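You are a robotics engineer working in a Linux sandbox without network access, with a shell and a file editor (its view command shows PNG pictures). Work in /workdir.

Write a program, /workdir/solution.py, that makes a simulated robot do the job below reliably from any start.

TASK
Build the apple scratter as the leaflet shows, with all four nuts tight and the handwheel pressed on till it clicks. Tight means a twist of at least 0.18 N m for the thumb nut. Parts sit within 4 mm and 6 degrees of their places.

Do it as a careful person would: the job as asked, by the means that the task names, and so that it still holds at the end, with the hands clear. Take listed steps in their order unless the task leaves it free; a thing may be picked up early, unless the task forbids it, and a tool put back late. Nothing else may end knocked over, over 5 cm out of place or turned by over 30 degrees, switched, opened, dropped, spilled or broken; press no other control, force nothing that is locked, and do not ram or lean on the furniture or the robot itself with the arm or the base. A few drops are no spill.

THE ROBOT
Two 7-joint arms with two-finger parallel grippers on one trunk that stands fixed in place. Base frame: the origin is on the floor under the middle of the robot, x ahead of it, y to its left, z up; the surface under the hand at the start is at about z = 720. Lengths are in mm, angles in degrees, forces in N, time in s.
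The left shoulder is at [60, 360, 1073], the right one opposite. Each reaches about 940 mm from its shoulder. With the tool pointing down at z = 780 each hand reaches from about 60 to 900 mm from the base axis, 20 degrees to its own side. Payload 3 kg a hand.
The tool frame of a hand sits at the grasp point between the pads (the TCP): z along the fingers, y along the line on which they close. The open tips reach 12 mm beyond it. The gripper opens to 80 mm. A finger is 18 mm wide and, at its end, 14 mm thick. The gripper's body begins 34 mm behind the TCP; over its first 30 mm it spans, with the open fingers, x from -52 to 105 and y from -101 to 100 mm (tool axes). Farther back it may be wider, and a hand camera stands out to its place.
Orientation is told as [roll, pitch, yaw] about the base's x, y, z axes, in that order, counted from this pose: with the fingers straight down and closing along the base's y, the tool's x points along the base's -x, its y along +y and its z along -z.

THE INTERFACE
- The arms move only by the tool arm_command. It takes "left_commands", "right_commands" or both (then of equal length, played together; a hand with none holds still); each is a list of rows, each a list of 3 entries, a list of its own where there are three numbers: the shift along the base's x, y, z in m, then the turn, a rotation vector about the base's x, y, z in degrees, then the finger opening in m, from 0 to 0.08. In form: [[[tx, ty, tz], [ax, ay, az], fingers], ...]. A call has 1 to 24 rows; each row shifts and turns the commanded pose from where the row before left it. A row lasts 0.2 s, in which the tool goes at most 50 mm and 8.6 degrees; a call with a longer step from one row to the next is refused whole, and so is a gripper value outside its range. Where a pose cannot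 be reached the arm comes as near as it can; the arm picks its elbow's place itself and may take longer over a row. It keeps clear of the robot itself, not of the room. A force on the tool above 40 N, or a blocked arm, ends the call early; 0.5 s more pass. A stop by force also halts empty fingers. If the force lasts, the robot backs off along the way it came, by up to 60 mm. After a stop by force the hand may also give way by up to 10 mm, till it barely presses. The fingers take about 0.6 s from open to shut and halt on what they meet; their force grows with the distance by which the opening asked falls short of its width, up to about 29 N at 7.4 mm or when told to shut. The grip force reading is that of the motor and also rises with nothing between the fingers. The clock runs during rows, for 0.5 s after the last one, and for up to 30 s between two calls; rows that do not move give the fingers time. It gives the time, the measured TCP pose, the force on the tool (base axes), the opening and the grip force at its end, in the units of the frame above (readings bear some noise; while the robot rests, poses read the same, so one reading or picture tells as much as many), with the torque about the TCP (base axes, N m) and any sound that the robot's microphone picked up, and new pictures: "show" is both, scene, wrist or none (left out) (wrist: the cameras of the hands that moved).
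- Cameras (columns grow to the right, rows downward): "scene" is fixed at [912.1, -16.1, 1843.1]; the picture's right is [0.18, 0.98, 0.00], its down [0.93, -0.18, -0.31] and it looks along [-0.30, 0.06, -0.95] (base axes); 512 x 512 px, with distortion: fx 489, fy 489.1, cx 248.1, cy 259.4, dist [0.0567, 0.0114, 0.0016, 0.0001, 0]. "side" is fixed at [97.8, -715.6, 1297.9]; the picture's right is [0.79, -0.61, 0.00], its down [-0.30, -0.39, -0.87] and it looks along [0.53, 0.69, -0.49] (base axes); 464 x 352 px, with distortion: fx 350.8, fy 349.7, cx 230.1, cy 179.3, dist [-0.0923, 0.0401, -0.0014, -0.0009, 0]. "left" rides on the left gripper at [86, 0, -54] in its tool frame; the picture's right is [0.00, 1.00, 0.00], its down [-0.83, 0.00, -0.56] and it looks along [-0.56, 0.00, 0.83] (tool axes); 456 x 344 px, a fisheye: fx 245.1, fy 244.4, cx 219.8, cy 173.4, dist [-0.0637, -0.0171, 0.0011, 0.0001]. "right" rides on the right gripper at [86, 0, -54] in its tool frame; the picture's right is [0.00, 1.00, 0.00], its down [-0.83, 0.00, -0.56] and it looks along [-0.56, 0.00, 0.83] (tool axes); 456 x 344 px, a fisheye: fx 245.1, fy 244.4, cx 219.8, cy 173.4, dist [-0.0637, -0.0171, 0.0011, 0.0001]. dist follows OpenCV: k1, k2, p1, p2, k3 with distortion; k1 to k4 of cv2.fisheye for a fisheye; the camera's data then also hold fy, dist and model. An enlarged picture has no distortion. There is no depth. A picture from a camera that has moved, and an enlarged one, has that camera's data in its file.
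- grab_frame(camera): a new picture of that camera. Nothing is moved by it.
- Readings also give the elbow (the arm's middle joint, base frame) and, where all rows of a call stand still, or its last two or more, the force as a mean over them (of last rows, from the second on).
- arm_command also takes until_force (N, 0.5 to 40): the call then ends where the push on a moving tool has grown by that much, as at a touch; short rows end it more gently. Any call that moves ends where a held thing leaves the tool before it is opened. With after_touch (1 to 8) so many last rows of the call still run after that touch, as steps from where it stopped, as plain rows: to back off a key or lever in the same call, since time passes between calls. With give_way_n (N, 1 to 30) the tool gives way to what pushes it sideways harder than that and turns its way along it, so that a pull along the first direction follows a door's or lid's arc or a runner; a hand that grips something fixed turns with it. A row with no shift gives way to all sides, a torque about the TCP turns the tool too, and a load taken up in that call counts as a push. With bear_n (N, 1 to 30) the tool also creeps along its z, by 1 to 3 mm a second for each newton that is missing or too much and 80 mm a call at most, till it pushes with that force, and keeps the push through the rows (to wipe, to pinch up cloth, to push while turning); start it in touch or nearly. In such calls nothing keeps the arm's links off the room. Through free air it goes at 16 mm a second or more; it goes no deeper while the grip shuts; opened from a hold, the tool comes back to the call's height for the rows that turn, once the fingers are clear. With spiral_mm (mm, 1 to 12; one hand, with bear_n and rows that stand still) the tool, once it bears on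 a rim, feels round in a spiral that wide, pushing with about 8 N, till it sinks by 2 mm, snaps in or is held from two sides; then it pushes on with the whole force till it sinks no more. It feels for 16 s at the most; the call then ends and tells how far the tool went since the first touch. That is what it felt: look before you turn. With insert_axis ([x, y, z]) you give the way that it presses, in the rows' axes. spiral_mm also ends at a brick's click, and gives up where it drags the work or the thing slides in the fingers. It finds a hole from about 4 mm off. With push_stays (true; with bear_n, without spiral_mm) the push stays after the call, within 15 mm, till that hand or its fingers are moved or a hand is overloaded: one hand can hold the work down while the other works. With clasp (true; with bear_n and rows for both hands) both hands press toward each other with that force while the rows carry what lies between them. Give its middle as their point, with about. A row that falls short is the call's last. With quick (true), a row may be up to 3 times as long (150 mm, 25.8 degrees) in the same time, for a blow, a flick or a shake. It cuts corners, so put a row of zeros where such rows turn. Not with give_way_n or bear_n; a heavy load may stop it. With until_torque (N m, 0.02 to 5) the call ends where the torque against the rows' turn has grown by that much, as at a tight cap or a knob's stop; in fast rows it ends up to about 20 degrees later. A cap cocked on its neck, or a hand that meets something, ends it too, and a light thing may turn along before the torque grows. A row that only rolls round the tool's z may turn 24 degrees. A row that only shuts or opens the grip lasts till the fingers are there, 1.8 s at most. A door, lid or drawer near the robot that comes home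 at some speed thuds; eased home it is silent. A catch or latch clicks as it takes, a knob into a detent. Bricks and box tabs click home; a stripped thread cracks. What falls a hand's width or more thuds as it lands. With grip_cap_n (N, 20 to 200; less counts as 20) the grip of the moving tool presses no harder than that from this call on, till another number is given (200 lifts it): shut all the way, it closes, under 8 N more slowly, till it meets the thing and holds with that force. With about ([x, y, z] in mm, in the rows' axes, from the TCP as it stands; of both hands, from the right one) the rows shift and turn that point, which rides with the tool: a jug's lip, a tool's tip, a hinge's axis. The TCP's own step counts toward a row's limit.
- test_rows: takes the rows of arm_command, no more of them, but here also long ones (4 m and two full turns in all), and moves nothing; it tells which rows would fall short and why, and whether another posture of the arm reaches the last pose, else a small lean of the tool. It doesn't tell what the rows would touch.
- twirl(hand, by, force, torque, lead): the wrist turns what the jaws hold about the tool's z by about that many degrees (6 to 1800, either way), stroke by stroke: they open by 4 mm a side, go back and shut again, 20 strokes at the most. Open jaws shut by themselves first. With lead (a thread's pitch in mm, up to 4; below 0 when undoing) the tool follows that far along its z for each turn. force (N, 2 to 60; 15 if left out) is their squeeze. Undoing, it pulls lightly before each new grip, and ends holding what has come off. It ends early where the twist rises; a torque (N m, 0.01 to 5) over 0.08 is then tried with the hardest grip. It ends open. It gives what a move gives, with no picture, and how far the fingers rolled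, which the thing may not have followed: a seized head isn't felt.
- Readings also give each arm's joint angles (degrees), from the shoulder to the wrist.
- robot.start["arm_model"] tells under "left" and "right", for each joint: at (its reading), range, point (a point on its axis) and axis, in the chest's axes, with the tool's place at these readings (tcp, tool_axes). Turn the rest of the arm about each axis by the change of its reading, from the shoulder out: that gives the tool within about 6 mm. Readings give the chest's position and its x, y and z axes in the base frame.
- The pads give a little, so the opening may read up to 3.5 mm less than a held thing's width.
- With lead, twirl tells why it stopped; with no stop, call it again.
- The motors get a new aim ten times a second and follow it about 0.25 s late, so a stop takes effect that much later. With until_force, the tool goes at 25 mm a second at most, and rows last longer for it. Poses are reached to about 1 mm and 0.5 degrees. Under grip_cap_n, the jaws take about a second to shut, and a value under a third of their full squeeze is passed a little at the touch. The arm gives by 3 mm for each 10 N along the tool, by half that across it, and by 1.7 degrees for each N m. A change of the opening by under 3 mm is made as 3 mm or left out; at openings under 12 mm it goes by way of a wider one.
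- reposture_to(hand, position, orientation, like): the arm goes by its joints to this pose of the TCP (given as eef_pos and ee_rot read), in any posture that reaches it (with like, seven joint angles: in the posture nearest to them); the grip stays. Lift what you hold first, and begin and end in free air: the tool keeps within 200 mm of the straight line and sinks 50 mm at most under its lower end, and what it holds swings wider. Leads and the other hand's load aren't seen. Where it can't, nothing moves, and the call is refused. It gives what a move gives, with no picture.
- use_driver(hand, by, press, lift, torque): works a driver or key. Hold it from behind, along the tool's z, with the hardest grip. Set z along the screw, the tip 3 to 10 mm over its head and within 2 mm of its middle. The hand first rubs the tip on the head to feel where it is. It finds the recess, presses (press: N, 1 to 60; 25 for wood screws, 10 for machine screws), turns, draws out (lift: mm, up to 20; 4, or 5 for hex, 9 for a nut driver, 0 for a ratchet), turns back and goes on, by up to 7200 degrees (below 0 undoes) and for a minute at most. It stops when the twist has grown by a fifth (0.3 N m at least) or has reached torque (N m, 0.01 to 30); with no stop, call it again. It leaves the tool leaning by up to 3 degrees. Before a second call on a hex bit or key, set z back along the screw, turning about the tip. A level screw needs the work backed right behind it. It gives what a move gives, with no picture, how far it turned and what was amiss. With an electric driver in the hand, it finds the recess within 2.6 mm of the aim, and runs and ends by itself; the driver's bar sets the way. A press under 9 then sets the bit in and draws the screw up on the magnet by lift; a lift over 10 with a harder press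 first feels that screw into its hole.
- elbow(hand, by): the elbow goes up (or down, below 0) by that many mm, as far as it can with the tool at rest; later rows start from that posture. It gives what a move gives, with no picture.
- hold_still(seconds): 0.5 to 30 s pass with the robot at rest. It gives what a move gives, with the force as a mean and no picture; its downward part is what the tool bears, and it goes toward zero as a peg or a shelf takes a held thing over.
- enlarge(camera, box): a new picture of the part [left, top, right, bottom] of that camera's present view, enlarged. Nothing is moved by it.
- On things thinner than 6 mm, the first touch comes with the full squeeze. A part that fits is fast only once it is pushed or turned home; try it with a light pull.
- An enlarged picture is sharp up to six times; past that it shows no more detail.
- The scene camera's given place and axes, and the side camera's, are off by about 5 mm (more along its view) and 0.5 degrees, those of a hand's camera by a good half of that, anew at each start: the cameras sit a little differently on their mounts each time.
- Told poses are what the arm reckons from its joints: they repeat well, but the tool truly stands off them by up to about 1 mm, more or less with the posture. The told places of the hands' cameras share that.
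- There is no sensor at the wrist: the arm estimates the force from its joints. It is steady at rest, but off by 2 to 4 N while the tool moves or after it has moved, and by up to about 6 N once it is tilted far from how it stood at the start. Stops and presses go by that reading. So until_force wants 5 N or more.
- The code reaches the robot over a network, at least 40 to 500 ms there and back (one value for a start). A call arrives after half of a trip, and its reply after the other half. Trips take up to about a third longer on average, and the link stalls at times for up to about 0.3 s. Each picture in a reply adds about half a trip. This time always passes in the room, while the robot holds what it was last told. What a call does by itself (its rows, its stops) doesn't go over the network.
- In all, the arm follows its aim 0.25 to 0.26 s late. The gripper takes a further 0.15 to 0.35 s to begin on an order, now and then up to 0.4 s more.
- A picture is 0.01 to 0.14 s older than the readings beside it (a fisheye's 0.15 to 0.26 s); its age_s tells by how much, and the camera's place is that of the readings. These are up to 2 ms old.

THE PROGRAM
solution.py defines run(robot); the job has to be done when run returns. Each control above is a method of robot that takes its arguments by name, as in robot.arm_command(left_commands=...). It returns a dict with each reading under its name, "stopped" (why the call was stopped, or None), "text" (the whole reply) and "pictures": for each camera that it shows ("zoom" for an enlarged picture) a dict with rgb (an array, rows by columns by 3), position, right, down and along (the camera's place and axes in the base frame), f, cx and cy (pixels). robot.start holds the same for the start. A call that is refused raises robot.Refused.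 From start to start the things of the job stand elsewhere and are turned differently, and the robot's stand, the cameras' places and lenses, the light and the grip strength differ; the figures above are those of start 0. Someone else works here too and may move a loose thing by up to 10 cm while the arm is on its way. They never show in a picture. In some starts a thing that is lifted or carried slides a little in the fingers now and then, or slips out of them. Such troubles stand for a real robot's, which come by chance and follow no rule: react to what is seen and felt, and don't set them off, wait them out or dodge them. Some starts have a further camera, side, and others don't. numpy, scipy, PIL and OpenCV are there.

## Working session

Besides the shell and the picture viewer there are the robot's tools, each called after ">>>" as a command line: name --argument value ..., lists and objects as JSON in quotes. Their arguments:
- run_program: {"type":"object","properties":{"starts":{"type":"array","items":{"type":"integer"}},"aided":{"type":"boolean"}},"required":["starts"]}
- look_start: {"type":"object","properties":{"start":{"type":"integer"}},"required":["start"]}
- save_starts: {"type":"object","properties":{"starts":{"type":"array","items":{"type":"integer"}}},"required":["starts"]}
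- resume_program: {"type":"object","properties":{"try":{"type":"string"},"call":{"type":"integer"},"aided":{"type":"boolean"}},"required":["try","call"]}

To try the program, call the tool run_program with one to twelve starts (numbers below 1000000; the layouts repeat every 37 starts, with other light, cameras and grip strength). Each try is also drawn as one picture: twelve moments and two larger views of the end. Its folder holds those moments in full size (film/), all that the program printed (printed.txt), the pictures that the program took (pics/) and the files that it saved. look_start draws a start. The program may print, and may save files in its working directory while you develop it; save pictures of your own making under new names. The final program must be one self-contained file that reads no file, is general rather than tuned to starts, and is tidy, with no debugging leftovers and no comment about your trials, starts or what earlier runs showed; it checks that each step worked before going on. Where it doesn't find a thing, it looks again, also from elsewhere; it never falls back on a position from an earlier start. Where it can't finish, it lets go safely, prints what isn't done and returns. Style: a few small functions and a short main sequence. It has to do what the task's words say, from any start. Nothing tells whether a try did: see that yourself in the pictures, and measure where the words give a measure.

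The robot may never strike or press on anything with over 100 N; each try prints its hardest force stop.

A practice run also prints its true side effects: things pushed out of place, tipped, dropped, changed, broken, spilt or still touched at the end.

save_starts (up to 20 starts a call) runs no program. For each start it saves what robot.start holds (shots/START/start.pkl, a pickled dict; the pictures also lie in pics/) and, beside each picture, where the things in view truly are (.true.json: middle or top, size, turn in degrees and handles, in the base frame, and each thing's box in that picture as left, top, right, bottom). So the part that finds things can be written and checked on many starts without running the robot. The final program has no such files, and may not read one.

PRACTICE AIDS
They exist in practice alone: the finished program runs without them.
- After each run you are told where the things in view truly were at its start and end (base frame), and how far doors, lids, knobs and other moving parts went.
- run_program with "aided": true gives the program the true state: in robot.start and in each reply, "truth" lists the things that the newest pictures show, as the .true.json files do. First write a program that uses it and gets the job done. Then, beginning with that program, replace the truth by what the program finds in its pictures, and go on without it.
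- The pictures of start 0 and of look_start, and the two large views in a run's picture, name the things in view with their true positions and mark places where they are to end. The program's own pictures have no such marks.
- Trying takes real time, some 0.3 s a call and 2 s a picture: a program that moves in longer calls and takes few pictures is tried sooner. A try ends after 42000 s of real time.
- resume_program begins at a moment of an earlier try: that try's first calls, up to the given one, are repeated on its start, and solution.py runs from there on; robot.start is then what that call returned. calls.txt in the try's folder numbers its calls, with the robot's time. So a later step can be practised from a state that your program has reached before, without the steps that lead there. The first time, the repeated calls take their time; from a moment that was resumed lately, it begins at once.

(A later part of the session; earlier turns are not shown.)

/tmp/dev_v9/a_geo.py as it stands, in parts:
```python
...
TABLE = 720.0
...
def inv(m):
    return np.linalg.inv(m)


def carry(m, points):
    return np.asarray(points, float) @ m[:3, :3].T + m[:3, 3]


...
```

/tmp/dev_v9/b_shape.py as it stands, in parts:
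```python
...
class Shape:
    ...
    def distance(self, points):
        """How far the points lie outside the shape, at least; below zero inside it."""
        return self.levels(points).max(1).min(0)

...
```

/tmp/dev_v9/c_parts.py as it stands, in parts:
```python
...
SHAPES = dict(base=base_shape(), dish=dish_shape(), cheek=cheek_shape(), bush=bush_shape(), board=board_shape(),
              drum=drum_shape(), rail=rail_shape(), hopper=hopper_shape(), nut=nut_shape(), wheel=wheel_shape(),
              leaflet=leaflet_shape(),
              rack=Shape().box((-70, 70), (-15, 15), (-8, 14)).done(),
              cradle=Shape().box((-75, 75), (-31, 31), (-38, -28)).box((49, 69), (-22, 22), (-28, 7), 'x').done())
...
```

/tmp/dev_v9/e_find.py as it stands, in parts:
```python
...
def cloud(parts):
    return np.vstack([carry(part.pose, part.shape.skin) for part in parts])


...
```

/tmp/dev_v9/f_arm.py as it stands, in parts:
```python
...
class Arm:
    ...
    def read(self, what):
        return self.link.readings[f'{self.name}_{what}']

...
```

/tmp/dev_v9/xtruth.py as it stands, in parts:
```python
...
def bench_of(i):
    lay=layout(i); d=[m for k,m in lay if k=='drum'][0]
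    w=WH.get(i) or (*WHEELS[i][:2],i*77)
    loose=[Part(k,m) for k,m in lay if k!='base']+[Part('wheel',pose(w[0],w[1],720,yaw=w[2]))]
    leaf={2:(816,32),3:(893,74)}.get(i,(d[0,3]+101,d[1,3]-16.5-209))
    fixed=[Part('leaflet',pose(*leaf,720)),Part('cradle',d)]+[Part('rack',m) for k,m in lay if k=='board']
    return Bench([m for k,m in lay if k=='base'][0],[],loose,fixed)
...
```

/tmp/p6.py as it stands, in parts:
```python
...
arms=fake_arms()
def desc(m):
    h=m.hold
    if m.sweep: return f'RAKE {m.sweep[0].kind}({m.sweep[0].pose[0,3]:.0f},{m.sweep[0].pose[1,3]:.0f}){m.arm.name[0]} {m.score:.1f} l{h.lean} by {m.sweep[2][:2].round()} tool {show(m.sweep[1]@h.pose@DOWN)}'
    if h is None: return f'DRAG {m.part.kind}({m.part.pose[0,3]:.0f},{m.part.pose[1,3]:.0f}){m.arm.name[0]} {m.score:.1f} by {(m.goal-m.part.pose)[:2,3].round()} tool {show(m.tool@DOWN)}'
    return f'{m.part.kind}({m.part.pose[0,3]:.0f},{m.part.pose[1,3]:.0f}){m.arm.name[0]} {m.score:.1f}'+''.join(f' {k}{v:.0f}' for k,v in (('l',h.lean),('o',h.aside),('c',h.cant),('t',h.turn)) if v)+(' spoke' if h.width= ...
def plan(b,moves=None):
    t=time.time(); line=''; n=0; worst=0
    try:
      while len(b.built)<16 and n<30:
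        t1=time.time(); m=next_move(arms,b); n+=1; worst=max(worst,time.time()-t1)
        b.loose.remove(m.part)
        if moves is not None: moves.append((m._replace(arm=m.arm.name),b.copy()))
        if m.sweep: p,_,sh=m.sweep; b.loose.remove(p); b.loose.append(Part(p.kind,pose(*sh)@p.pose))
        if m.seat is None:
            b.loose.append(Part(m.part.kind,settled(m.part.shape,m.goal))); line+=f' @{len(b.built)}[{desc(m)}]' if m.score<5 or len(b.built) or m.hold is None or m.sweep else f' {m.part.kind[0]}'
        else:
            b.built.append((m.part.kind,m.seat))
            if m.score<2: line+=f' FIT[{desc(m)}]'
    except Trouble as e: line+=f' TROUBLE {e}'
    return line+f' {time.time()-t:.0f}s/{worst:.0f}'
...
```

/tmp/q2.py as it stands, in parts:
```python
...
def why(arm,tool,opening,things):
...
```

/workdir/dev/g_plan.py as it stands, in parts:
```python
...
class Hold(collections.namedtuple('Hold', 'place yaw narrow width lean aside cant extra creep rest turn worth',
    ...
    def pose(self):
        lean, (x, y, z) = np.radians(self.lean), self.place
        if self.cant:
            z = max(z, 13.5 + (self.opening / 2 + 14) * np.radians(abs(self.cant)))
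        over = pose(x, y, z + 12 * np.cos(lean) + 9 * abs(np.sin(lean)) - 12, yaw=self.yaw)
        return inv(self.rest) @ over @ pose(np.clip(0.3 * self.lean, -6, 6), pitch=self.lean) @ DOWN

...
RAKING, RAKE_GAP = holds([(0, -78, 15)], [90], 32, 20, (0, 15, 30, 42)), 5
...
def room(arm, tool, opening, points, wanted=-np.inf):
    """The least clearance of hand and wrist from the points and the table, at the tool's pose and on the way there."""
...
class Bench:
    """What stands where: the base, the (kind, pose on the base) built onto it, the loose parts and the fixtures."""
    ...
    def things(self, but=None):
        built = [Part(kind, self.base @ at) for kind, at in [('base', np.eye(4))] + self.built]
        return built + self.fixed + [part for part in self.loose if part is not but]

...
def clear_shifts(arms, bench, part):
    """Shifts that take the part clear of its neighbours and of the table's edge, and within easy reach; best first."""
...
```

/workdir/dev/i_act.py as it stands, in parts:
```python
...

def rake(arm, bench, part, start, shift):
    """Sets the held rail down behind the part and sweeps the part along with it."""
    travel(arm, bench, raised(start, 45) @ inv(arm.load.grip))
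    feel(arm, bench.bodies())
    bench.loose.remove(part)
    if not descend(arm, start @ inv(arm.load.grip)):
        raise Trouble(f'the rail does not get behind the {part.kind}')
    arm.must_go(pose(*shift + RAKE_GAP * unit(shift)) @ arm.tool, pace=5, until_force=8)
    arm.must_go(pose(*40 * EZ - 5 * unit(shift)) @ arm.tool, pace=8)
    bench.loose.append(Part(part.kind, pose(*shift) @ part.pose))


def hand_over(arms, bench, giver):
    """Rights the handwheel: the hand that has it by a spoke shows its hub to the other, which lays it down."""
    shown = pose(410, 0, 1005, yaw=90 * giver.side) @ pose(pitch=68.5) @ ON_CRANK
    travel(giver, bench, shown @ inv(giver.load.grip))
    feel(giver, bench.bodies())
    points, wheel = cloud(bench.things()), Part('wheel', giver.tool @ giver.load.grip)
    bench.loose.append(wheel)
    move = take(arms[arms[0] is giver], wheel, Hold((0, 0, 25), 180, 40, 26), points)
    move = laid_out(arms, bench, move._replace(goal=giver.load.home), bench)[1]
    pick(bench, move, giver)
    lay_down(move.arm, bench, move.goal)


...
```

```bash
cd /workdir; cat > /tmp/q4.py <<'E'
exec(open('/tmp/q2.py').read())
for xy in eval(sys.argv[1]):
    b=bench_of(15)
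    for p in b.loose:
        if p.kind=='nut' and abs(p.pose[0,3]-874)<2: p.pose=pose(*xy,720); part=p
    bare=Bench(b.base,[],[p for p in b.loose if p is part or p.kind in('cheek','drum','board')],b.fixed)
    print(xy,[tuple(s[:2].round()) for s in clear_shifts(arms,b,part)][:20].__repr__().replace('np.float64',''))
    for bench in (b,bare):
      points,own=cloud(bench.things(but=part)),cloud([part]); out=[]
      for yaw,side in itertools.product(range(90,271,15),(1,-1)):
        ahead = pose(*own.mean(0)[:2], TABLE + 3, yaw=yaw)
        start = ahead @ pose(carry(inv(ahead), own)[:, 0].min() - RAKE_GAP - 10, -80 * side, yaw=90 - 90 * side)
        cl=SHAPES['rail'].distance(carry(inv(start), points)).min()
        r=max((room(a,start@h.pose,20,points),a.name,h.lean) for a in arms for h in RAKING)
        out.append((min(cl,r[0]),yaw,side,round(cl,1),r,start))
      for o in sorted(out,key=lambda o:-o[0])[:4]:
        a=arms[o[4][1]=='right']; h=[h for h in RAKING if h.lean==o[4][2]][0]
        print('  ',o[1:4],round(o[4][0],1),o[4][1:],why(a,o[5]@h.pose,20,bench.things(but=part))[0])
E
python3 /tmp/q4.py "[(911,118),(917,-12)]" | cut -c1-330
```

```text
(911, 118) [((-72.0), (-19.0)), ((-65.0), (-38.0)), ((-106.0), (28.0)), ((-95.0), (-55.0)), ((-75.0), (0.0)), ((-106.0), (-28.0)), ((-110.0), (0.0)), ((-53.0), (-53.0)), ((-78.0), (-78.0)), ((-43.0), (-12.0)), ((-39.0), (-23.0)), ((-65.0), (-241.0)), ((-45.0), (0.0)), ((-52.0), (-193.0)), ((-55.0), (-95.0)), ((-32.0), (-32.0)), 
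   (270, 1, np.float32(-9.3)) -12.1 ('left', 15) {'free': 7.1, 'span': 704.9, 'span75': 697.0, 'flange:base': -2.1, 'f1:base': 6.7, 'f2:base': -6.1, 'body:base': -5.4, 'f1:cheek': 3.6, 'body:cheek': -1.1}
   (240, 1, np.float32(-7.3)) -12.4 ('left', 15) {'free': -0.4, 'span': 719.9, 'span75': 712.1, 'body:base': -4.1, 'f1:cradle': 1.0, 'body:cradle': 3.1, 'body:cheek': -10.5, 'f1:drum': -5.6, 'body:drum': -13.6}
   (90, -1, np.float32(-6.9)) -13.3 ('left', 15) {'free': -1.3, 'span': 721.7, 'span75': 713.9, 'flange:base': 6.5, 'f1:base': -4.0, 'f2:base': -6.4, 'body:base': -5.4, 'body:cheek': -0.4}
   (210, 1, np.float32(-9.0)) -14.9 ('left', 0) {'free': -2.9, 'span': 724.7, 'span75': 715.3, 'f1:cradle': -4.0, 'f2:cradle': -4.0, 'body:cradle': 7.5, 'f1:drum': -4.9, 'f2:drum': -6.2, 'body:drum': -12.5}
   (270, 1, np.float32(-9.3)) -12.1 ('left', 15) {'free': 7.1, 'span': 704.9, 'span75': 697.0, 'flange:base': -2.1, 'f1:base': 6.7, 'f2:base': -6.1, 'body:base': -5.4, 'f1:cheek': 3.6, 'body:cheek': -1.1}
   (240, 1, np.float32(-7.3)) -12.4 ('left', 15) {'free': -0.4, 'span': 719.9, 'span75': 712.1, 'body:base': -4.1, 'f1:cradle': 1.0, 'body:cradle': 3.1, 'body:cheek': -10.5, 'f1:drum': -5.6, 'body:drum': -13.6}
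   (90, -1, np.float32(-6.9)) -13.3 ('left', 15) {'free': -1.3, 'span': 721.7, 'span75': 713.9, 'flange:base': 6.5, 'f1:base': -4.0, 'f2:base': -6.4, 'body:base': -5.4, 'body:cheek': -0.4}
   (210, 1, np.float32(-9.0)) -14.9 ('left', 0) {'free': -2.9, 'span': 724.7, 'span75': 715.3, 'f1:cradle': -4.0, 'f2:cradle': -4.0, 'body:cradle': 7.5, 'f1:drum': -4.9, 'f2:drum': -6.2, 'body:drum': -12.5}
(917, -12) [((-78.0), (78.0)), ((-78.0), (-78.0)), ((-95.0), (55.0)), ((-55.0), (-95.0)), ((-110.0), (110.0)), ((-78.0), (-134.0)), ((-55.0), (95.0)), ((-65.0), (-38.0)), ((-53.0), (-53.0)), ((-65.0), (37.0)), ((-77.0), (134.0)), ((-72.0), (19.0)), ((-53.0), (53.0)), ((-72.0), (-19.0)), ((-106.0), (28.0)), ((-75.0), (0.0)), ((-1
   (135, -1, np.float32(-1.0)) 0.1 ('right', 0) {'free': 0.1, 'span': 718.9, 'span75': 709.4, 'f1:nut': 7.3, 'f2:nut': 6.0}
   (120, -1, np.float32(-10.0)) -11.6 ('right', 0) {'free': 10.3, 'span': 697.9, 'span75': 688.1, 'f1:nut': -5.6, 'f2:nut': -0.7}
   (240, 1, np.float32(-1.0)) -11.8 ('left', 0) {'free': 6.7, 'span': 705.6, 'span75': 696.0, 'flange:base': 4.3, 'f2:base': 3.7, 'body:base': -5.8, 'body:drum': 5.5}
   (225, 1, np.float32(-3.4)) -15.3 ('left', 0) {'free': -3.3, 'span': 725.5, 'span75': 716.1, 'wrist:base': 5.0, 'body:cheek': -6.2}
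   (120, -1, np.float32(-1.0)) 10.3 ('right', 0) {'free': 10.3, 'span': 697.9, 'span75': 688.1}
   (135, -1, np.float32(-1.0)) 0.1 ('right', 0) {'free': 0.1, 'span': 718.9, 'span75': 709.4}
   (240, 1, np.float32(-1.0)) -11.8 ('left', 0) {'free': 6.7, 'span': 705.6, 'span75': 696.0, 'flange:base': 4.3, 'f2:base': 3.7, 'body:base': -5.8, 'body:drum': 5.5}
   (225, 1, np.float32(-3.4)) -15.3 ('left', 0) {'free': -3.3, 'span': 725.5, 'span75': 716.1, 'wrist:base': 5.0, 'body:cheek': -6.2}
```

```bash
cd /workdir; mkdir -p /tmp/dev_rake; cp dev/*.py /tmp/dev_rake/; cp /tmp/dev_v9/g_plan.py /tmp/dev_v9/j_main.py dev/; python3 - <<'E'
s=open('/workdir/dev/i_act.py').read()
a=s.index('def rake('); b=s.index('def hand_over(')
open('/workdir/dev/i_act.py','w').write(s[:a]+s[b:])
s=open('/tmp/p6.py').read()
s=s.replace("if m.sweep:","if 0:").replace(" or m.sweep else"," else")
open('/tmp/p6.py','w').write(s)
E
./build.sh; diff solution.py /tmp/solution_v9.py; cp solution.py /tmp/solution_v10.py; ./build.sh dev/xlog.py
```

```text
1680c1680
< THREAD_TOP, PITCH, TIGHT = 7.3, 1.25, 0.3
---
> THREAD_TOP, PITCH = 7.3, 1.25
1982,1992d1981
< def twist(arm, bench, seat, first, last):
<     """Twists the nut with the hardest grip; tells whether it withstood the torque and is down on the hopper."""
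<     arm.settle(on_nut(bench, seat, 0, first), 1.0)
<     reply = arm.link.call('twirl', hand=arm.name, by=min(60, first - last), lead=PITCH, force=60, torque=TIGHT)
<     if reply['stopped'] and 'torque asked for' not in reply['stopped']:
<         arm.fingers(arm.opening)
<         raise Trouble(f'the nut could not be twisted: {reply["stopped"]}')
<     arm.settle(on_nut(bench, seat, 0, first), 1.0)
<     return nut_height(arm, bench, seat, 0) < 2 and bool(reply['stopped'])
< 
< 
1994c1983
<     """Runs the last nut down and twists it tight. The torque is only estimated, so it has to be felt twice running."""
---
>     """Runs the last nut down, twists it tight and looks whether it is home."""
2003,2007c1992,1999
<     twists = (twist(arm, bench, seat, first, last) for _ in range(40))
<     if not any(map(all, itertools.pairwise(twists))):
<         raise Trouble('the nut does not get tight')
<     arm.must_go(raised(arm.tool, 40), pace=15)
<     bench.thread = None
---
>     for _ in range(40):
>         reply = arm.link.call('twirl', hand=arm.name, by=min(60, first - last), lead=PITCH, torque=0.3)
>         arm.settle(on_nut(bench, seat, 0, first), 1.0)
>         if 'torque asked for' in str(reply['stopped']) and nut_height(arm, bench, seat, 0) < 2:
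>             arm.must_go(raised(arm.tool, 40), pace=15)
>             bench.thread = None
>             return
>     raise Trouble('the nut does not get tight')
```

>>> run_program --starts '[136,137,138,139,140,141,142,143,144,145,146,147]'

```text
start 136: the program ran to its end; ended at 2695 s after 1186 calls; force stops 0; side effects: none; picture: runs/049_start136/film.png
truly, at the start (base frame, mm): scratter base middle [637.0, -40.0, 801.0], turned -91.0 degrees; pulp dish middle [768.0, 389.0, 735.0], turned -59.0 degrees; oak cheek middle [584.0, 79.0, 770.0], turned -95.0 degrees; top rail middle [646.0, -175.0, 731.0], turned -92.0 degrees; bronze bush middle [744.0, -240.0, 733.0], turned -93.0 degrees; oak cheek middle [549.0, 151.0, 770.0], turned 81.0 degrees; top rail middle [432.0, -137.0, 731.0], turned 157.0 degrees; bronze bush middle [468.0, -344.0, 733.0], turned 57.0 degrees; breast board middle [600.0, 250.0, 768.0], turned 0.0 degrees; breast board middle [600.0, 210.0, 768.0], turned 0.0 degrees; studded drum middle [791.0, 159.0, 758.0], turned 180.0 degrees; green hopper middle [652.0, -403.0, 751.0], turned -20.0 degrees; thumb nut middle [853.0, -242.0, 731.0], turned 10.0 degrees; thumb nut middle [881.0, 222.0, 731.0], turned 93.0 degrees; thumb nut middle [786.0, -120.0, 731.0], turned 126.0 degrees; thumb nut middle [783.0, -192.0, 731.0], turned -106.0 degrees
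truly, at the end (base frame, mm): scratter base middle [625.0, -32.0, 801.0], turned -95.0 degrees; pulp dish middle [624.0, -31.0, 750.0], turned -95.0 degrees; oak cheek middle [618.0, -90.0, 790.0], turned -95.0 degrees; top rail middle [618.0, -91.0, 851.0], turned -95.0 degrees; bronze bush middle [618.0, -90.0, 827.0], turned -95.0 degrees; oak cheek middle [629.0, 29.0, 790.0], turned 85.0 degrees; top rail middle [629.0, 29.0, 851.0], turned -95.0 degrees; bronze bush middle [629.0, 30.0, 827.0], turned 85.0 degrees; breast board middle [586.0, -27.0, 820.0], turned -95.0 degrees; breast board middle [661.0, -33.0, 820.0], turned 85.0 degrees; studded drum middle [622.0, -47.0, 833.0], turned 175.0 degrees; green hopper middle [624.0, -31.0, 893.0], turned 85.0 degrees; thumb nut middle [699.0, -98.0, 881.0], turned 12.0 degrees; thumb nut middle [540.0, -84.0, 881.0], turned -31.0 degrees; thumb nut middle [550.0, 35.0, 881.0], turned -7.0 degrees; thumb nut middle [710.0, 21.0, 881.0], turned -2.0 degrees
Trouble: the rail is not where it was
Trouble: the right hand was stopped: stopped in row 4 (right hand): the held thing left the tool; the commanded pose is now the measured one
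Trouble: the right hand was stopped: stopped in row 11 (right hand): the held thing left the tool; the commanded pose is now the measured one
The scratter is built.

start 137: the program ran to its end; ended at 4241 s after 1899 calls; force stops 5, the hardest at 45 N; side effects: none; picture: runs/049_start137/film.png
truly, at the start (base frame, mm): scratter base middle [683.0, -38.0, 801.0], turned -91.0 degrees; pulp dish middle [401.0, 179.0, 735.0], turned 74.0 degrees; oak cheek middle [593.0, 86.0, 770.0], turned -97.0 degrees; top rail middle [704.0, -164.0, 731.0], turned 88.0 degrees; bronze bush middle [797.0, -229.0, 733.0], turned -161.0 degrees; oak cheek middle [648.0, 164.0, 770.0], turned 92.0 degrees; top rail middle [528.0, -183.0, 731.0], turned 178.0 degrees; bronze bush middle [465.0, -457.0, 733.0], turned -134.0 degrees; breast board middle [650.0, 250.0, 768.0], turned 0.0 degrees; breast board middle [650.0, 210.0, 768.0], turned 0.0 degrees; studded drum middle [841.0, 159.0, 758.0], turned 180.0 degrees; green hopper middle [692.0, -376.0, 751.0], turned 14.0 degrees; thumb nut middle [834.0, -25.0, 731.0], turned 92.0 degrees; thumb nut middle [829.0, -163.0, 731.0], turned -3.0 degrees; thumb nut middle [914.0, 249.0, 731.0], turned 76.0 degrees; thumb nut middle [520.0, 25.0, 731.0], turned -68.0 degrees
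truly, at the end (base frame, mm): scratter base middle [720.0, 25.0, 801.0], turned -81.0 degrees; pulp dish middle [721.0, 26.0, 750.0], turned -81.0 degrees; oak cheek middle [729.0, -34.0, 790.0], turned -80.0 degrees; top rail middle [711.0, 84.0, 851.0], turned -81.0 degrees; bronze bush middle [730.0, -34.0, 827.0], turned 99.0 degrees; oak cheek middle [711.0, 85.0, 790.0], turned 99.0 degrees; top rail middle [729.0, -34.0, 851.0], turned -81.0 degrees; bronze bush middle [711.0, 85.0, 827.0], turned -81.0 degrees; breast board middle [683.0, 19.0, 820.0], turned -81.0 degrees; breast board middle [758.0, 32.0, 820.0], turned -81.0 degrees; studded drum middle [723.0, 9.0, 833.0], turned -171.0 degrees; green hopper middle [720.0, 26.0, 893.0], turned 100.0 degrees; thumb nut middle [400.0, -300.0, 731.0], turned -105.0 degrees; thumb nut middle [651.0, -47.0, 881.0], turned -105.0 degrees; thumb nut middle [789.0, 97.0, 881.0], turned 114.0 degrees; thumb nut middle [632.0, 72.0, 881.0], turned -127.0 degrees
Trouble: the wheel is not where it was
Trouble: the left hand falls short
Trouble: the left hand was stopped: stopped in row 4 (left hand): the force on the tool passed its limit at 40 N (the readings are from after the stop); the commanded pose is now the measured one
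Trouble: the left hand was stopped: stopped in row 3 (left hand): the force on the tool passed its limit at 40 N (the readings are from after the stop); the commanded pose is now the measured one
Trouble: the left hand was stopped: stopped in row 3 (left hand): the force on the tool passed its limit at 44 N (the readings are from after the stop); the commanded pose is now the measured one
Trouble: the left hand was stopped: stopped in row 3 (left hand): the force on the tool passed its limit at 44 N (the readings are from after the stop); the commanded pose is now the measured one
Trouble: the left hand was stopped: stopped in row 3 (left hand): the force on the tool passed its limit at 45 N (the readings are from after the stop); the commanded pose is now the measured one
Trouble: the drum is not where it was
Trouble: the scratter is not where it was
Trouble: the scratter is not where it was
Trouble: no way to take a nut to its place
Trouble: no way to take a nut to its place
Trouble: no way to take a nut to its place
Trouble: no way to take a nut to its place
Trouble: no way to take a nut to its place
Trouble: no way to take a nut to its place
Trouble: no way to take a nut to its place
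Trouble: no way to take a nut to its place
Trouble: no way to take a nut to its place
Trouble: no way to take a nut to its place
Trouble: no way to take a nut to its place
Trouble: no way to take a nut to its place
Trouble: no way to take a nut to its place
Trouble: no way to take a nut to its place
Trouble: no way to take a nut to its place
Trouble: no way to take a nut to its place
Not done: nut, wheel

start 138: the program ran to its end; ended at 2284 s after 1032 calls; force stops 0; side effects: none; picture: runs/049_start138/film.png
truly, at the start (base frame, mm): scratter base middle [526.0, -100.0, 801.0], turned -86.0 degrees; pulp dish middle [635.0, 371.0, 735.0], turned 8.0 degrees; oak cheek middle [506.0, 34.0, 770.0], turned -83.0 degrees; top rail middle [564.0, -231.0, 731.0], turned -90.0 degrees; bronze bush middle [682.0, -95.0, 733.0], turned 155.0 degrees; oak cheek middle [567.0, 110.0, 770.0], turned 97.0 degrees; top rail middle [378.0, -219.0, 731.0], turned 175.0 degrees; bronze bush middle [330.0, -461.0, 733.0], turned -172.0 degrees; breast board middle [550.0, 200.0, 768.0], turned 0.0 degrees; breast board middle [550.0, 160.0, 768.0], turned 0.0 degrees; studded drum middle [741.0, 109.0, 758.0], turned 180.0 degrees; green hopper middle [601.0, -501.0, 751.0], turned 162.0 degrees; thumb nut middle [808.0, 22.0, 731.0], turned 17.0 degrees; thumb nut middle [580.0, -300.0, 731.0], turned 46.0 degrees; thumb nut middle [769.0, -159.0, 731.0], turned 14.0 degrees; thumb nut middle [721.0, -226.0, 731.0], turned 69.0 degrees
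truly, at the end (base frame, mm): scratter base middle [524.0, -98.0, 801.0], turned -87.0 degrees; pulp dish middle [525.0, -99.0, 750.0], turned -87.0 degrees; oak cheek middle [521.0, -39.0, 790.0], turned 93.0 degrees; top rail middle [521.0, -38.0, 851.0], turned -87.0 degrees; bronze bush middle [527.0, -158.0, 827.0], turned -87.0 degrees; oak cheek middle [527.0, -158.0, 790.0], turned -87.0 degrees; top rail middle [527.0, -158.0, 851.0], turned 93.0 degrees; bronze bush middle [521.0, -38.0, 827.0], turned -87.0 degrees; breast board middle [487.0, -100.0, 820.0], turned 93.0 degrees; breast board middle [562.0, -96.0, 820.0], turned 93.0 degrees; studded drum middle [526.0, -115.0, 833.0], turned -177.0 degrees; green hopper middle [525.0, -97.0, 893.0], turned -87.0 degrees; thumb nut middle [441.0, -43.0, 881.0], turned 153.0 degrees; thumb nut middle [607.0, -154.0, 881.0], turned 161.0 degrees; thumb nut middle [601.0, -34.0, 881.0], turned 127.0 degrees; thumb nut middle [447.0, -162.0, 881.0], turned 31.0 degrees
Trouble: the hand does not get at the dish
The scratter is built.

start 139: the program ran to its end; ended at 2453 s after 1007 calls; force stops 0; side effects: none; picture: runs/049_start139/film.png
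truly, at the start (base frame, mm): scratter base middle [600.0, 53.0, 801.0], turned -92.0 degrees; pulp dish middle [524.0, 525.0, 735.0], turned -101.0 degrees; oak cheek middle [505.0, 180.0, 770.0], turned -86.0 degrees; top rail middle [546.0, -90.0, 731.0], turned 108.0 degrees; bronze bush middle [366.0, -130.0, 733.0], turned -22.0 degrees; oak cheek middle [559.0, 253.0, 770.0], turned 75.0 degrees; top rail middle [625.0, -173.0, 731.0], turned 97.0 degrees; bronze bush middle [482.0, -283.0, 733.0], turned 72.0 degrees; breast board middle [550.0, 350.0, 768.0], turned 0.0 degrees; breast board middle [550.0, 310.0, 768.0], turned 0.0 degrees; studded drum middle [741.0, 259.0, 758.0], turned 180.0 degrees; green hopper middle [711.0, -335.0, 751.0], turned -9.0 degrees; thumb nut middle [808.0, 112.0, 731.0], turned -98.0 degrees; thumb nut middle [745.0, -91.0, 731.0], turned 171.0 degrees; thumb nut middle [792.0, -16.0, 731.0], turned 156.0 degrees; thumb nut middle [806.0, 42.0, 731.0], turned -25.0 degrees
truly, at the end (base frame, mm): scratter base middle [601.0, 51.0, 801.0], turned -93.0 degrees; pulp dish middle [601.0, 50.0, 750.0], turned 87.0 degrees; oak cheek middle [605.0, 110.0, 790.0], turned 87.0 degrees; top rail middle [598.0, -10.0, 851.0], turned 87.0 degrees; bronze bush middle [598.0, -10.0, 827.0], turned 87.0 degrees; oak cheek middle [598.0, -10.0, 790.0], turned -93.0 degrees; top rail middle [605.0, 110.0, 851.0], turned 87.0 degrees; bronze bush middle [605.0, 111.0, 827.0], turned 87.0 degrees; breast board middle [564.0, 51.0, 820.0], turned -93.0 degrees; breast board middle [640.0, 48.0, 820.0], turned -93.0 degrees; studded drum middle [600.0, 33.0, 833.0], turned 177.0 degrees; green hopper middle [600.0, 50.0, 893.0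], turned 87.0 degrees; thumb nut middle [684.0, 107.0, 881.0], turned 98.0 degrees; thumb nut middle [524.0, 115.0, 881.0], turned 107.0 degrees; thumb nut middle [677.0, -13.0, 881.0], turned -52.0 degrees; thumb nut middle [518.0, -5.0, 881.0], turned 64.0 degrees
The scratter is built.

start 140: the program ran to its end; ended at 2491 s after 1011 calls; force stops 0; side effects: none; picture: runs/049_start140/film.png
truly, at the start (base frame, mm): scratter base middle [586.0, 37.0, 801.0], turned -84.0 degrees; pulp dish middle [353.0, 414.0, 735.0], turned 132.0 degrees; oak cheek middle [488.0, 187.0, 770.0], turned -100.0 degrees; top rail middle [630.0, -86.0, 731.0], turned -93.0 degrees; bronze bush middle [371.0, -285.0, 733.0], turned -56.0 degrees; oak cheek middle [596.0, 258.0, 770.0], turned 89.0 degrees; top rail middle [619.0, -144.0, 731.0], turned -89.0 degrees; bronze bush middle [358.0, -104.0, 733.0], turned -116.0 degrees; breast board middle [550.0, 350.0, 768.0], turned 0.0 degrees; breast board middle [550.0, 310.0, 768.0], turned 0.0 degrees; studded drum middle [741.0, 259.0, 758.0], turned 180.0 degrees; green hopper middle [626.0, -271.0, 751.0], turned 4.0 degrees; thumb nut middle [748.0, 414.0, 731.0], turned -71.0 degrees; thumb nut middle [415.0, -13.0, 731.0], turned 41.0 degrees; thumb nut middle [749.0, 84.0, 731.0], turned 179.0 degrees; thumb nut middle [775.0, -69.0, 731.0], turned -121.0 degrees
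truly, at the end (base frame, mm): scratter base middle [586.0, 34.0, 801.0], turned -87.0 degrees; pulp dish middle [586.0, 33.0, 750.0], turned 93.0 degrees; oak cheek middle [583.0, 95.0, 790.0], turned 92.0 degrees; top rail middle [589.0, -25.0, 851.0], turned 92.0 degrees; bronze bush middle [584.0, 95.0, 827.0], turned -88.0 degrees; oak cheek middle [589.0, -25.0, 790.0], turned -87.0 degrees; top rail middle [583.0, 95.0, 851.0], turned -88.0 degrees; bronze bush middle [589.0, -26.0, 827.0], turned -88.0 degrees; breast board middle [548.0, 33.0, 820.0], turned -88.0 degrees; breast board middle [624.0, 37.0, 820.0], turned -88.0 degrees; studded drum middle [586.0, 17.0, 833.0], turned -178.0 degrees; green hopper middle [586.0, 35.0, 893.0], turned 93.0 degrees; thumb nut middle [663.0, 98.0, 881.0], turned 139.0 degrees; thumb nut middle [508.0, -29.0, 881.0], turned 54.0 degrees; thumb nut middle [503.0, 90.0, 881.0], turned -161.0 degrees; thumb nut middle [668.0, -22.0, 881.0], turned -34.0 degrees
Trouble: the bush is not where it was
The scratter is built.

start 141: the program ran to its end; ended at 5274 s after 2226 calls; force stops 0; side effects: none; picture: runs/049_start141/film.png
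truly, at the start (base frame, mm): scratter base middle [585.0, 0.0, 801.0], turned -90.0 degrees; pulp dish middle [399.0, 97.0, 735.0], turned -11.0 degrees; oak cheek middle [579.0, 142.0, 770.0], turned -87.0 degrees; top rail middle [588.0, -160.0, 731.0], turned -91.0 degrees; bronze bush middle [428.0, -53.0, 733.0], turned -12.0 degrees; oak cheek middle [555.0, 212.0, 770.0], turned 92.0 degrees; top rail middle [347.0, -202.0, 731.0], turned -98.0 degrees; bronze bush middle [342.0, -91.0, 733.0], turned -63.0 degrees; breast board middle [550.0, 300.0, 768.0], turned 0.0 degrees; breast board middle [550.0, 260.0, 768.0], turned 0.0 degrees; studded drum middle [741.0, 209.0, 758.0], turned 180.0 degrees; green hopper middle [561.0, -420.0, 751.0], turned -68.0 degrees; thumb nut middle [774.0, 15.0, 731.0], turned -176.0 degrees; thumb nut middle [775.0, -32.0, 731.0], turned -163.0 degrees; thumb nut middle [720.0, -122.0, 731.0], turned -68.0 degrees; thumb nut middle [790.0, -182.0, 731.0], turned -40.0 degrees
truly, at the end (base frame, mm): scratter base middle [587.0, -1.0, 801.0], turned -93.0 degrees; pulp dish middle [588.0, -1.0, 750.0], turned 87.0 degrees; oak cheek middle [583.0, -61.0, 790.0], turned -93.0 degrees; top rail middle [590.0, 59.0, 851.0], turned 88.0 degrees; bronze bush middle [591.0, 59.0, 827.0], turned -93.0 degrees; oak cheek middle [590.0, 58.0, 790.0], turned 87.0 degrees; top rail middle [585.0, -60.0, 851.0], turned 87.0 degrees; bronze bush middle [583.0, -61.0, 827.0], turned 87.0 degrees; breast board middle [625.0, -3.0, 820.0], turned -94.0 degrees; breast board middle [549.0, 0.0, 820.0], turned -94.0 degrees; studded drum middle [586.0, -18.0, 833.0], turned -3.0 degrees; green hopper middle [588.0, -1.0, 893.0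], turned 87.0 degrees; thumb nut middle [510.0, 63.0, 881.0], turned 108.0 degrees; thumb nut middle [504.0, -57.0, 881.0], turned 4.0 degrees; thumb nut middle [670.0, 56.0, 881.0], turned 7.0 degrees; thumb nut middle [664.0, -64.0, 881.0], turned 50.0 degrees
Trouble: the fingers missed the rail
Trouble: the right hand was stopped: stopped in row 9 (right hand): the held thing left the tool; the commanded pose is now the measured one
Trouble: no way to take a cheek to its place
Trouble: the hand does not get at the cheek
Trouble: the hand does not get at the cheek
Trouble: no way to take a cheek to its place
Trouble: the cheek has slid too far in the fingers
Trouble: the hand does not get at the cheek
Trouble: no way to take a board to its place
Trouble: the fingers missed the board
Trouble: the hand does not get at the board
Trouble: the right hand was stopped: stopped in row 7 (right hand): the held thing left the tool; the commanded pose is now the measured one
The scratter is built.

start 142: the program ran to its end; ended at 2916 s after 1243 calls; force stops 0; side effects: none; picture: runs/049_start142/film.png
truly, at the start (base frame, mm): scratter base middle [583.0, -4.0, 801.0], turned -82.0 degrees; pulp dish middle [676.0, 406.0, 735.0], turned -123.0 degrees; oak cheek middle [571.0, 142.0, 770.0], turned -80.0 degrees; top rail middle [349.0, -21.0, 731.0], turned -50.0 degrees; bronze bush middle [501.0, -183.0, 733.0], turned -172.0 degrees; oak cheek middle [587.0, 200.0, 770.0], turned 87.0 degrees; top rail middle [854.0, -378.0, 731.0], turned 90.0 degrees; bronze bush middle [425.0, -148.0, 733.0], turned 60.0 degrees; breast board middle [550.0, 300.0, 768.0], turned 0.0 degrees; breast board middle [550.0, 260.0, 768.0], turned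 0.0 degrees; studded drum middle [741.0, 209.0, 758.0], turned 180.0 degrees; green hopper middle [595.0, -326.0, 751.0], turned -10.0 degrees; thumb nut middle [591.0, -170.0, 731.0], turned -40.0 degrees; thumb nut middle [697.0, -144.0, 731.0], turned -172.0 degrees; thumb nut middle [770.0, 24.0, 731.0], turned -121.0 degrees; thumb nut middle [749.0, -34.0, 731.0], turned 133.0 degrees
truly, at the end (base frame, mm): scratter base middle [584.0, -5.0, 801.0], turned -83.0 degrees; pulp dish middle [585.0, -4.0, 750.0], turned 97.0 degrees; oak cheek middle [577.0, 55.0, 790.0], turned 97.0 degrees; top rail middle [577.0, 56.0, 851.0], turned 98.0 degrees; bronze bush middle [578.0, 55.0, 827.0], turned 97.0 degrees; oak cheek middle [592.0, -64.0, 790.0], turned -83.0 degrees; top rail middle [592.0, -65.0, 851.0], turned -83.0 degrees; bronze bush middle [592.0, -65.0, 827.0], turned -83.0 degrees; breast board middle [548.0, -10.0, 820.0], turned -83.0 degrees; breast board middle [623.0, -1.0, 820.0], turned -83.0 degrees; studded drum middle [587.0, -22.0, 833.0], turned 7.0 degrees; green hopper middle [585.0, -4.0, 893.0], turned 97.0 degrees; thumb nut middle [671.0, -54.0, 881.0], turned -28.0 degrees; thumb nut middle [512.0, -74.0, 881.0], turned -116.0 degrees; thumb nut middle [656.0, 65.0, 881.0], turned 9.0 degrees; thumb nut middle [497.0, 45.0, 881.0], turned 137.0 degrees
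Trouble: the left hand was stopped: stopped in row 4 (left hand): the held thing left the tool; the commanded pose is now the measured one
Trouble: the board has slid too far in the fingers
Trouble: the right hand was stopped: stopped in row 7 (right hand): the held thing left the tool; the commanded pose is now the measured one
Trouble: the right hand was stopped: stopped in row 6 (right hand): the held thing left the tool; the commanded pose is now the measured one
Trouble: the left hand was stopped: stopped in row 11 (left hand): the held thing left the tool; the commanded pose is now the measured one
The scratter is built.

start 143: the program ran to its end; ended at 2525 s after 1055 calls; force stops 0; side effects: none; picture: runs/049_start143/film.png
truly, at the start (base frame, mm): scratter base middle [541.0, -81.0, 801.0], turned -95.0 degrees; pulp dish middle [441.0, 345.0, 735.0], turned 65.0 degrees; oak cheek middle [510.0, 38.0, 770.0], turned -90.0 degrees; top rail middle [570.0, -215.0, 731.0], turned -92.0 degrees; bronze bush middle [574.0, -341.0, 733.0], turned -75.0 degrees; oak cheek middle [595.0, 101.0, 770.0], turned 97.0 degrees; top rail middle [603.0, -282.0, 731.0], turned -82.0 degrees; bronze bush middle [347.0, -449.0, 733.0], turned -68.0 degrees; breast board middle [550.0, 200.0, 768.0], turned 0.0 degrees; breast board middle [550.0, 160.0, 768.0], turned 0.0 degrees; studded drum middle [741.0, 109.0, 758.0], turned 180.0 degrees; green hopper middle [646.0, -548.0, 751.0], turned -126.0 degrees; thumb nut middle [646.0, 220.0, 731.0], turned 3.0 degrees; thumb nut middle [790.0, -90.0, 731.0], turned 116.0 degrees; thumb nut middle [644.0, 42.0, 731.0], turned 99.0 degrees; thumb nut middle [736.0, -239.0, 731.0],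 turned 158.0 degrees
truly, at the end (base frame, mm): scratter base middle [540.0, -79.0, 801.0], turned -97.0 degrees; pulp dish middle [539.0, -79.0, 750.0], turned 83.0 degrees; oak cheek middle [532.0, -138.0, 790.0], turned -97.0 degrees; top rail middle [548.0, -19.0, 851.0], turned 83.0 degrees; bronze bush middle [532.0, -138.0, 827.0], turned -97.0 degrees; oak cheek middle [548.0, -19.0, 790.0], turned 83.0 degrees; top rail middle [533.0, -138.0, 851.0], turned 83.0 degrees; bronze bush middle [548.0, -19.0, 827.0], turned 83.0 degrees; breast board middle [502.0, -73.0, 820.0], turned 83.0 degrees; breast board middle [578.0, -82.0, 820.0], turned 83.0 degrees; studded drum middle [538.0, -95.0, 833.0], turned 173.0 degrees; green hopper middle [541.0, -79.0, 893.0], turned -97.0 degrees; thumb nut middle [468.0, -10.0, 881.0], turned -43.0 degrees; thumb nut middle [627.0, -29.0, 881.0], turned -121.0 degrees; thumb nut middle [453.0, -129.0, 881.0], turned -171.0 degrees; thumb nut middle [612.0, -148.0, 881.0], turned -124.0 degrees
Trouble: the right hand was stopped: stopped in row 8 (right hand): the held thing left the tool; the commanded pose is now the measured one
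The scratter is built.

start 144: the program ran to its end; ended at 2464 s after 1087 calls; force stops 0; side effects: none; picture: runs/049_start144/film.png
truly, at the start (base frame, mm): scratter base middle [686.0, -37.0, 801.0], turned -89.0 degrees; pulp dish middle [576.0, 363.0, 735.0], turned 76.0 degrees; oak cheek middle [679.0, 78.0, 770.0], turned -90.0 degrees; top rail middle [513.0, 42.0, 731.0], turned -171.0 degrees; bronze bush middle [602.0, -392.0, 733.0], turned 138.0 degrees; oak cheek middle [695.0, 132.0, 770.0], turned 85.0 degrees; top rail middle [464.0, -237.0, 731.0], turned -46.0 degrees; bronze bush middle [533.0, -456.0, 733.0], turned 172.0 degrees; breast board middle [650.0, 250.0, 768.0], turned 0.0 degrees; breast board middle [650.0, 210.0, 768.0], turned 0.0 degrees; studded drum middle [841.0, 159.0, 758.0], turned 180.0 degrees; green hopper middle [764.0, -393.0, 751.0], turned 2.0 degrees; thumb nut middle [813.0, -151.0, 731.0], turned -176.0 degrees; thumb nut middle [838.0, -16.0, 731.0], turned 28.0 degrees; thumb nut middle [867.0, -85.0, 731.0], turned -1.0 degrees; thumb nut middle [819.0, -220.0, 731.0], turned -91.0 degrees
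truly, at the end (base frame, mm): scratter base middle [684.0, -35.0, 801.0], turned -91.0 degrees; pulp dish middle [684.0, -34.0, 750.0], turned -91.0 degrees; oak cheek middle [686.0, 26.0, 790.0], turned 89.0 degrees; top rail middle [685.0, 26.0, 851.0], turned 89.0 degrees; bronze bush middle [683.0, -95.0, 827.0], turned 89.0 degrees; oak cheek middle [683.0, -94.0, 790.0], turned -91.0 degrees; top rail middle [682.0, -94.0, 851.0], turned -91.0 degrees; bronze bush middle [685.0, 27.0, 827.0], turned 89.0 degrees; breast board middle [646.0, -33.0, 820.0], turned -91.0 degrees; breast board middle [722.0, -34.0, 820.0], turned -91.0 degrees; studded drum middle [683.0, -52.0, 833.0], turned -1.0 degrees; green hopper middle [685.0, -34.0, 893.0], turned 89.0 degrees; thumb nut middle [762.0, -96.0, 881.0], turned -38.0 degrees; thumb nut middle [603.0, -93.0, 881.0], turned 138.0 degrees; thumb nut middle [765.0, 24.0, 881.0], turned 0.0 degrees; thumb nut middle [605.0, 27.0, 881.0], turned -9.0 degrees
The scratter is built.

start 145: the program ran to its end; ended at 2319 s after 1043 calls; force stops 0; side effects: none; picture: runs/049_start145/film.png
truly, at the start (base frame, mm): scratter base middle [578.0, -34.0, 801.0], turned -88.0 degrees; pulp dish middle [720.0, 396.0, 735.0], turned 69.0 degrees; oak cheek middle [511.0, 101.0, 770.0], turned -94.0 degrees; top rail middle [636.0, -200.0, 731.0], turned -90.0 degrees; bronze bush middle [423.0, -372.0, 733.0], turned -174.0 degrees; oak cheek middle [586.0, 163.0, 770.0], turned 88.0 degrees; top rail middle [566.0, -238.0, 731.0], turned -89.0 degrees; bronze bush middle [456.0, -292.0, 733.0], turned -108.0 degrees; breast board middle [550.0, 250.0, 768.0], turned 0.0 degrees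; breast board middle [550.0, 210.0, 768.0], turned 0.0 degrees; studded drum middle [741.0, 159.0, 758.0], turned 180.0 degrees; green hopper middle [610.0, -385.0, 751.0], turned -1.0 degrees; thumb nut middle [737.0, 9.0, 731.0], turned -68.0 degrees; thumb nut middle [806.0, -40.0, 731.0], turned -7.0 degrees; thumb nut middle [379.0, -97.0, 731.0], turned 157.0 degrees; thumb nut middle [773.0, -152.0, 731.0], turned -87.0 degrees
truly, at the end (base frame, mm): scratter base middle [571.0, -32.0, 801.0], turned -92.0 degrees; pulp dish middle [571.0, -32.0, 750.0], turned -92.0 degrees; oak cheek middle [568.0, -91.0, 790.0], turned -92.0 degrees; top rail middle [568.0, -91.0, 851.0], turned -92.0 degrees; bronze bush middle [574.0, 29.0, 827.0], turned 87.0 degrees; oak cheek middle [574.0, 29.0, 790.0], turned 88.0 degrees; top rail middle [573.0, 29.0, 851.0], turned 87.0 degrees; bronze bush middle [567.0, -91.0, 827.0], turned -93.0 degrees; breast board middle [533.0, -29.0, 820.0], turned -93.0 degrees; breast board middle [608.0, -32.0, 820.0], turned 87.0 degrees; studded drum middle [570.0, -48.0, 833.0], turned 177.0 degrees; green hopper middle [571.0, -31.0, 893.0], turned 88.0 degrees; thumb nut middle [494.0, 31.0, 881.0], turned 147.0 degrees; thumb nut middle [653.0, 25.0, 881.0], turned -162.0 degrees; thumb nut middle [488.0, -88.0, 881.0], turned -177.0 degrees; thumb nut middle [648.0, -95.0, 881.0], turned -9.0 degrees
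The scratter is built.

start 146: the program ran to its end; ended at 2264 s after 961 calls; force stops 0; side effects: none; picture: runs/049_start146/film.png
truly, at the start (base frame, mm): scratter base middle [618.0, -46.0, 801.0], turned -85.0 degrees; pulp dish middle [396.0, 363.0, 735.0], turned -91.0 degrees; oak cheek middle [597.0, 84.0, 770.0], turned -87.0 degrees; top rail middle [567.0, -166.0, 731.0], turned -89.0 degrees; bronze bush middle [479.0, -253.0, 733.0], turned 162.0 degrees; oak cheek middle [577.0, 152.0, 770.0], turned 101.0 degrees; top rail middle [357.0, -221.0, 731.0], turned -3.0 degrees; bronze bush middle [578.0, -234.0, 733.0], turned 32.0 degrees; breast board middle [550.0, 250.0, 768.0], turned 0.0 degrees; breast board middle [550.0, 210.0, 768.0], turned 0.0 degrees; studded drum middle [741.0, 159.0, 758.0], turned 180.0 degrees; green hopper middle [592.0, -409.0, 751.0], turned 7.0 degrees; thumb nut middle [781.0, -186.0, 731.0], turned -131.0 degrees; thumb nut middle [714.0, -353.0, 731.0], turned 20.0 degrees; thumb nut middle [654.0, -266.0, 731.0], turned -76.0 degrees; thumb nut middle [719.0, -173.0, 731.0], turned -76.0 degrees
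truly, at the end (base frame, mm): scratter base middle [617.0, -44.0, 801.0], turned -86.0 degrees; pulp dish middle [618.0, -45.0, 750.0], turned 94.0 degrees; oak cheek middle [622.0, -104.0, 790.0], turned -86.0 degrees; top rail middle [613.0, 15.0, 851.0], turned -86.0 degrees; bronze bush middle [613.0, 16.0, 827.0], turned 94.0 degrees; oak cheek middle [613.0, 16.0, 790.0], turned 94.0 degrees; top rail middle [621.0, -104.0, 851.0], turned 94.0 degrees; bronze bush middle [622.0, -104.0, 827.0], turned -86.0 degrees; breast board middle [580.0, -46.0, 820.0], turned -86.0 degrees; breast board middle [655.0, -40.0, 820.0], turned 94.0 degrees; studded drum middle [618.0, -61.0, 833.0], turned -176.0 degrees; green hopper middle [618.0, -44.0, 893.0], turned 95.0 degrees; thumb nut middle [693.0, 21.0, 881.0], turned -113.0 degrees; thumb nut middle [701.0, -98.0, 881.0], turned 136.0 degrees; thumb nut middle [542.0, -110.0, 881.0], turned -115.0 degrees; thumb nut middle [533.0, 9.0, 881.0], turned -161.0 degrees
The scratter is built.

start 147: the program ran to its end; ended at 2497 s after 925 calls; force stops 0; side effects: none; picture: runs/049_start147/film.png
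truly, at the start (base frame, mm): scratter base middle [614.0, -2.0, 801.0], turned -84.0 degrees; pulp dish middle [631.0, 451.0, 735.0], turned -125.0 degrees; oak cheek middle [476.0, 148.0, 770.0], turned -93.0 degrees; top rail middle [426.0, -36.0, 731.0], turned -160.0 degrees; bronze bush middle [736.0, -133.0, 733.0], turned 60.0 degrees; oak cheek middle [586.0, 212.0, 770.0], turned 92.0 degrees; top rail middle [565.0, -215.0, 731.0], turned -91.0 degrees; bronze bush middle [525.0, -265.0, 733.0], turned -35.0 degrees; breast board middle [550.0, 300.0, 768.0], turned 0.0 degrees; breast board middle [550.0, 260.0, 768.0], turned 0.0 degrees; studded drum middle [741.0, 209.0, 758.0], turned 180.0 degrees; green hopper middle [695.0, -413.0, 751.0], turned 0.0 degrees; thumb nut middle [668.0, 304.0, 731.0], turned -133.0 degrees; thumb nut middle [645.0, -135.0, 731.0], turned 16.0 degrees; thumb nut middle [794.0, -72.0, 731.0], turned -81.0 degrees; thumb nut middle [570.0, -144.0, 731.0], turned -156.0 degrees
truly, at the end (base frame, mm): scratter base middle [615.0, -1.0, 801.0], turned -85.0 degrees; pulp dish middle [616.0, -2.0, 750.0], turned 95.0 degrees; oak cheek middle [610.0, 58.0, 790.0], turned 95.0 degrees; top rail middle [610.0, 58.0, 851.0], turned -85.0 degrees; bronze bush middle [620.0, -62.0, 827.0], turned -85.0 degrees; oak cheek middle [620.0, -62.0, 790.0], turned -85.0 degrees; top rail middle [621.0, -61.0, 851.0], turned -85.0 degrees; bronze bush middle [611.0, 58.0, 827.0], turned -85.0 degrees; breast board middle [578.0, -5.0, 820.0], turned -85.0 degrees; breast board middle [653.0, 1.0, 820.0], turned -86.0 degrees; studded drum middle [617.0, -19.0, 833.0], turned -176.0 degrees; green hopper middle [616.0, -2.0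, 893.0], turned 95.0 degrees; thumb nut middle [690.0, 65.0, 881.0], turned 96.0 degrees; thumb nut middle [530.0, 51.0, 881.0], turned 63.0 degrees; thumb nut middle [700.0, -54.0, 881.0], turned 148.0 degrees; thumb nut middle [541.0, -68.0, 881.0], turned 148.0 degrees
The scratter is built.
```

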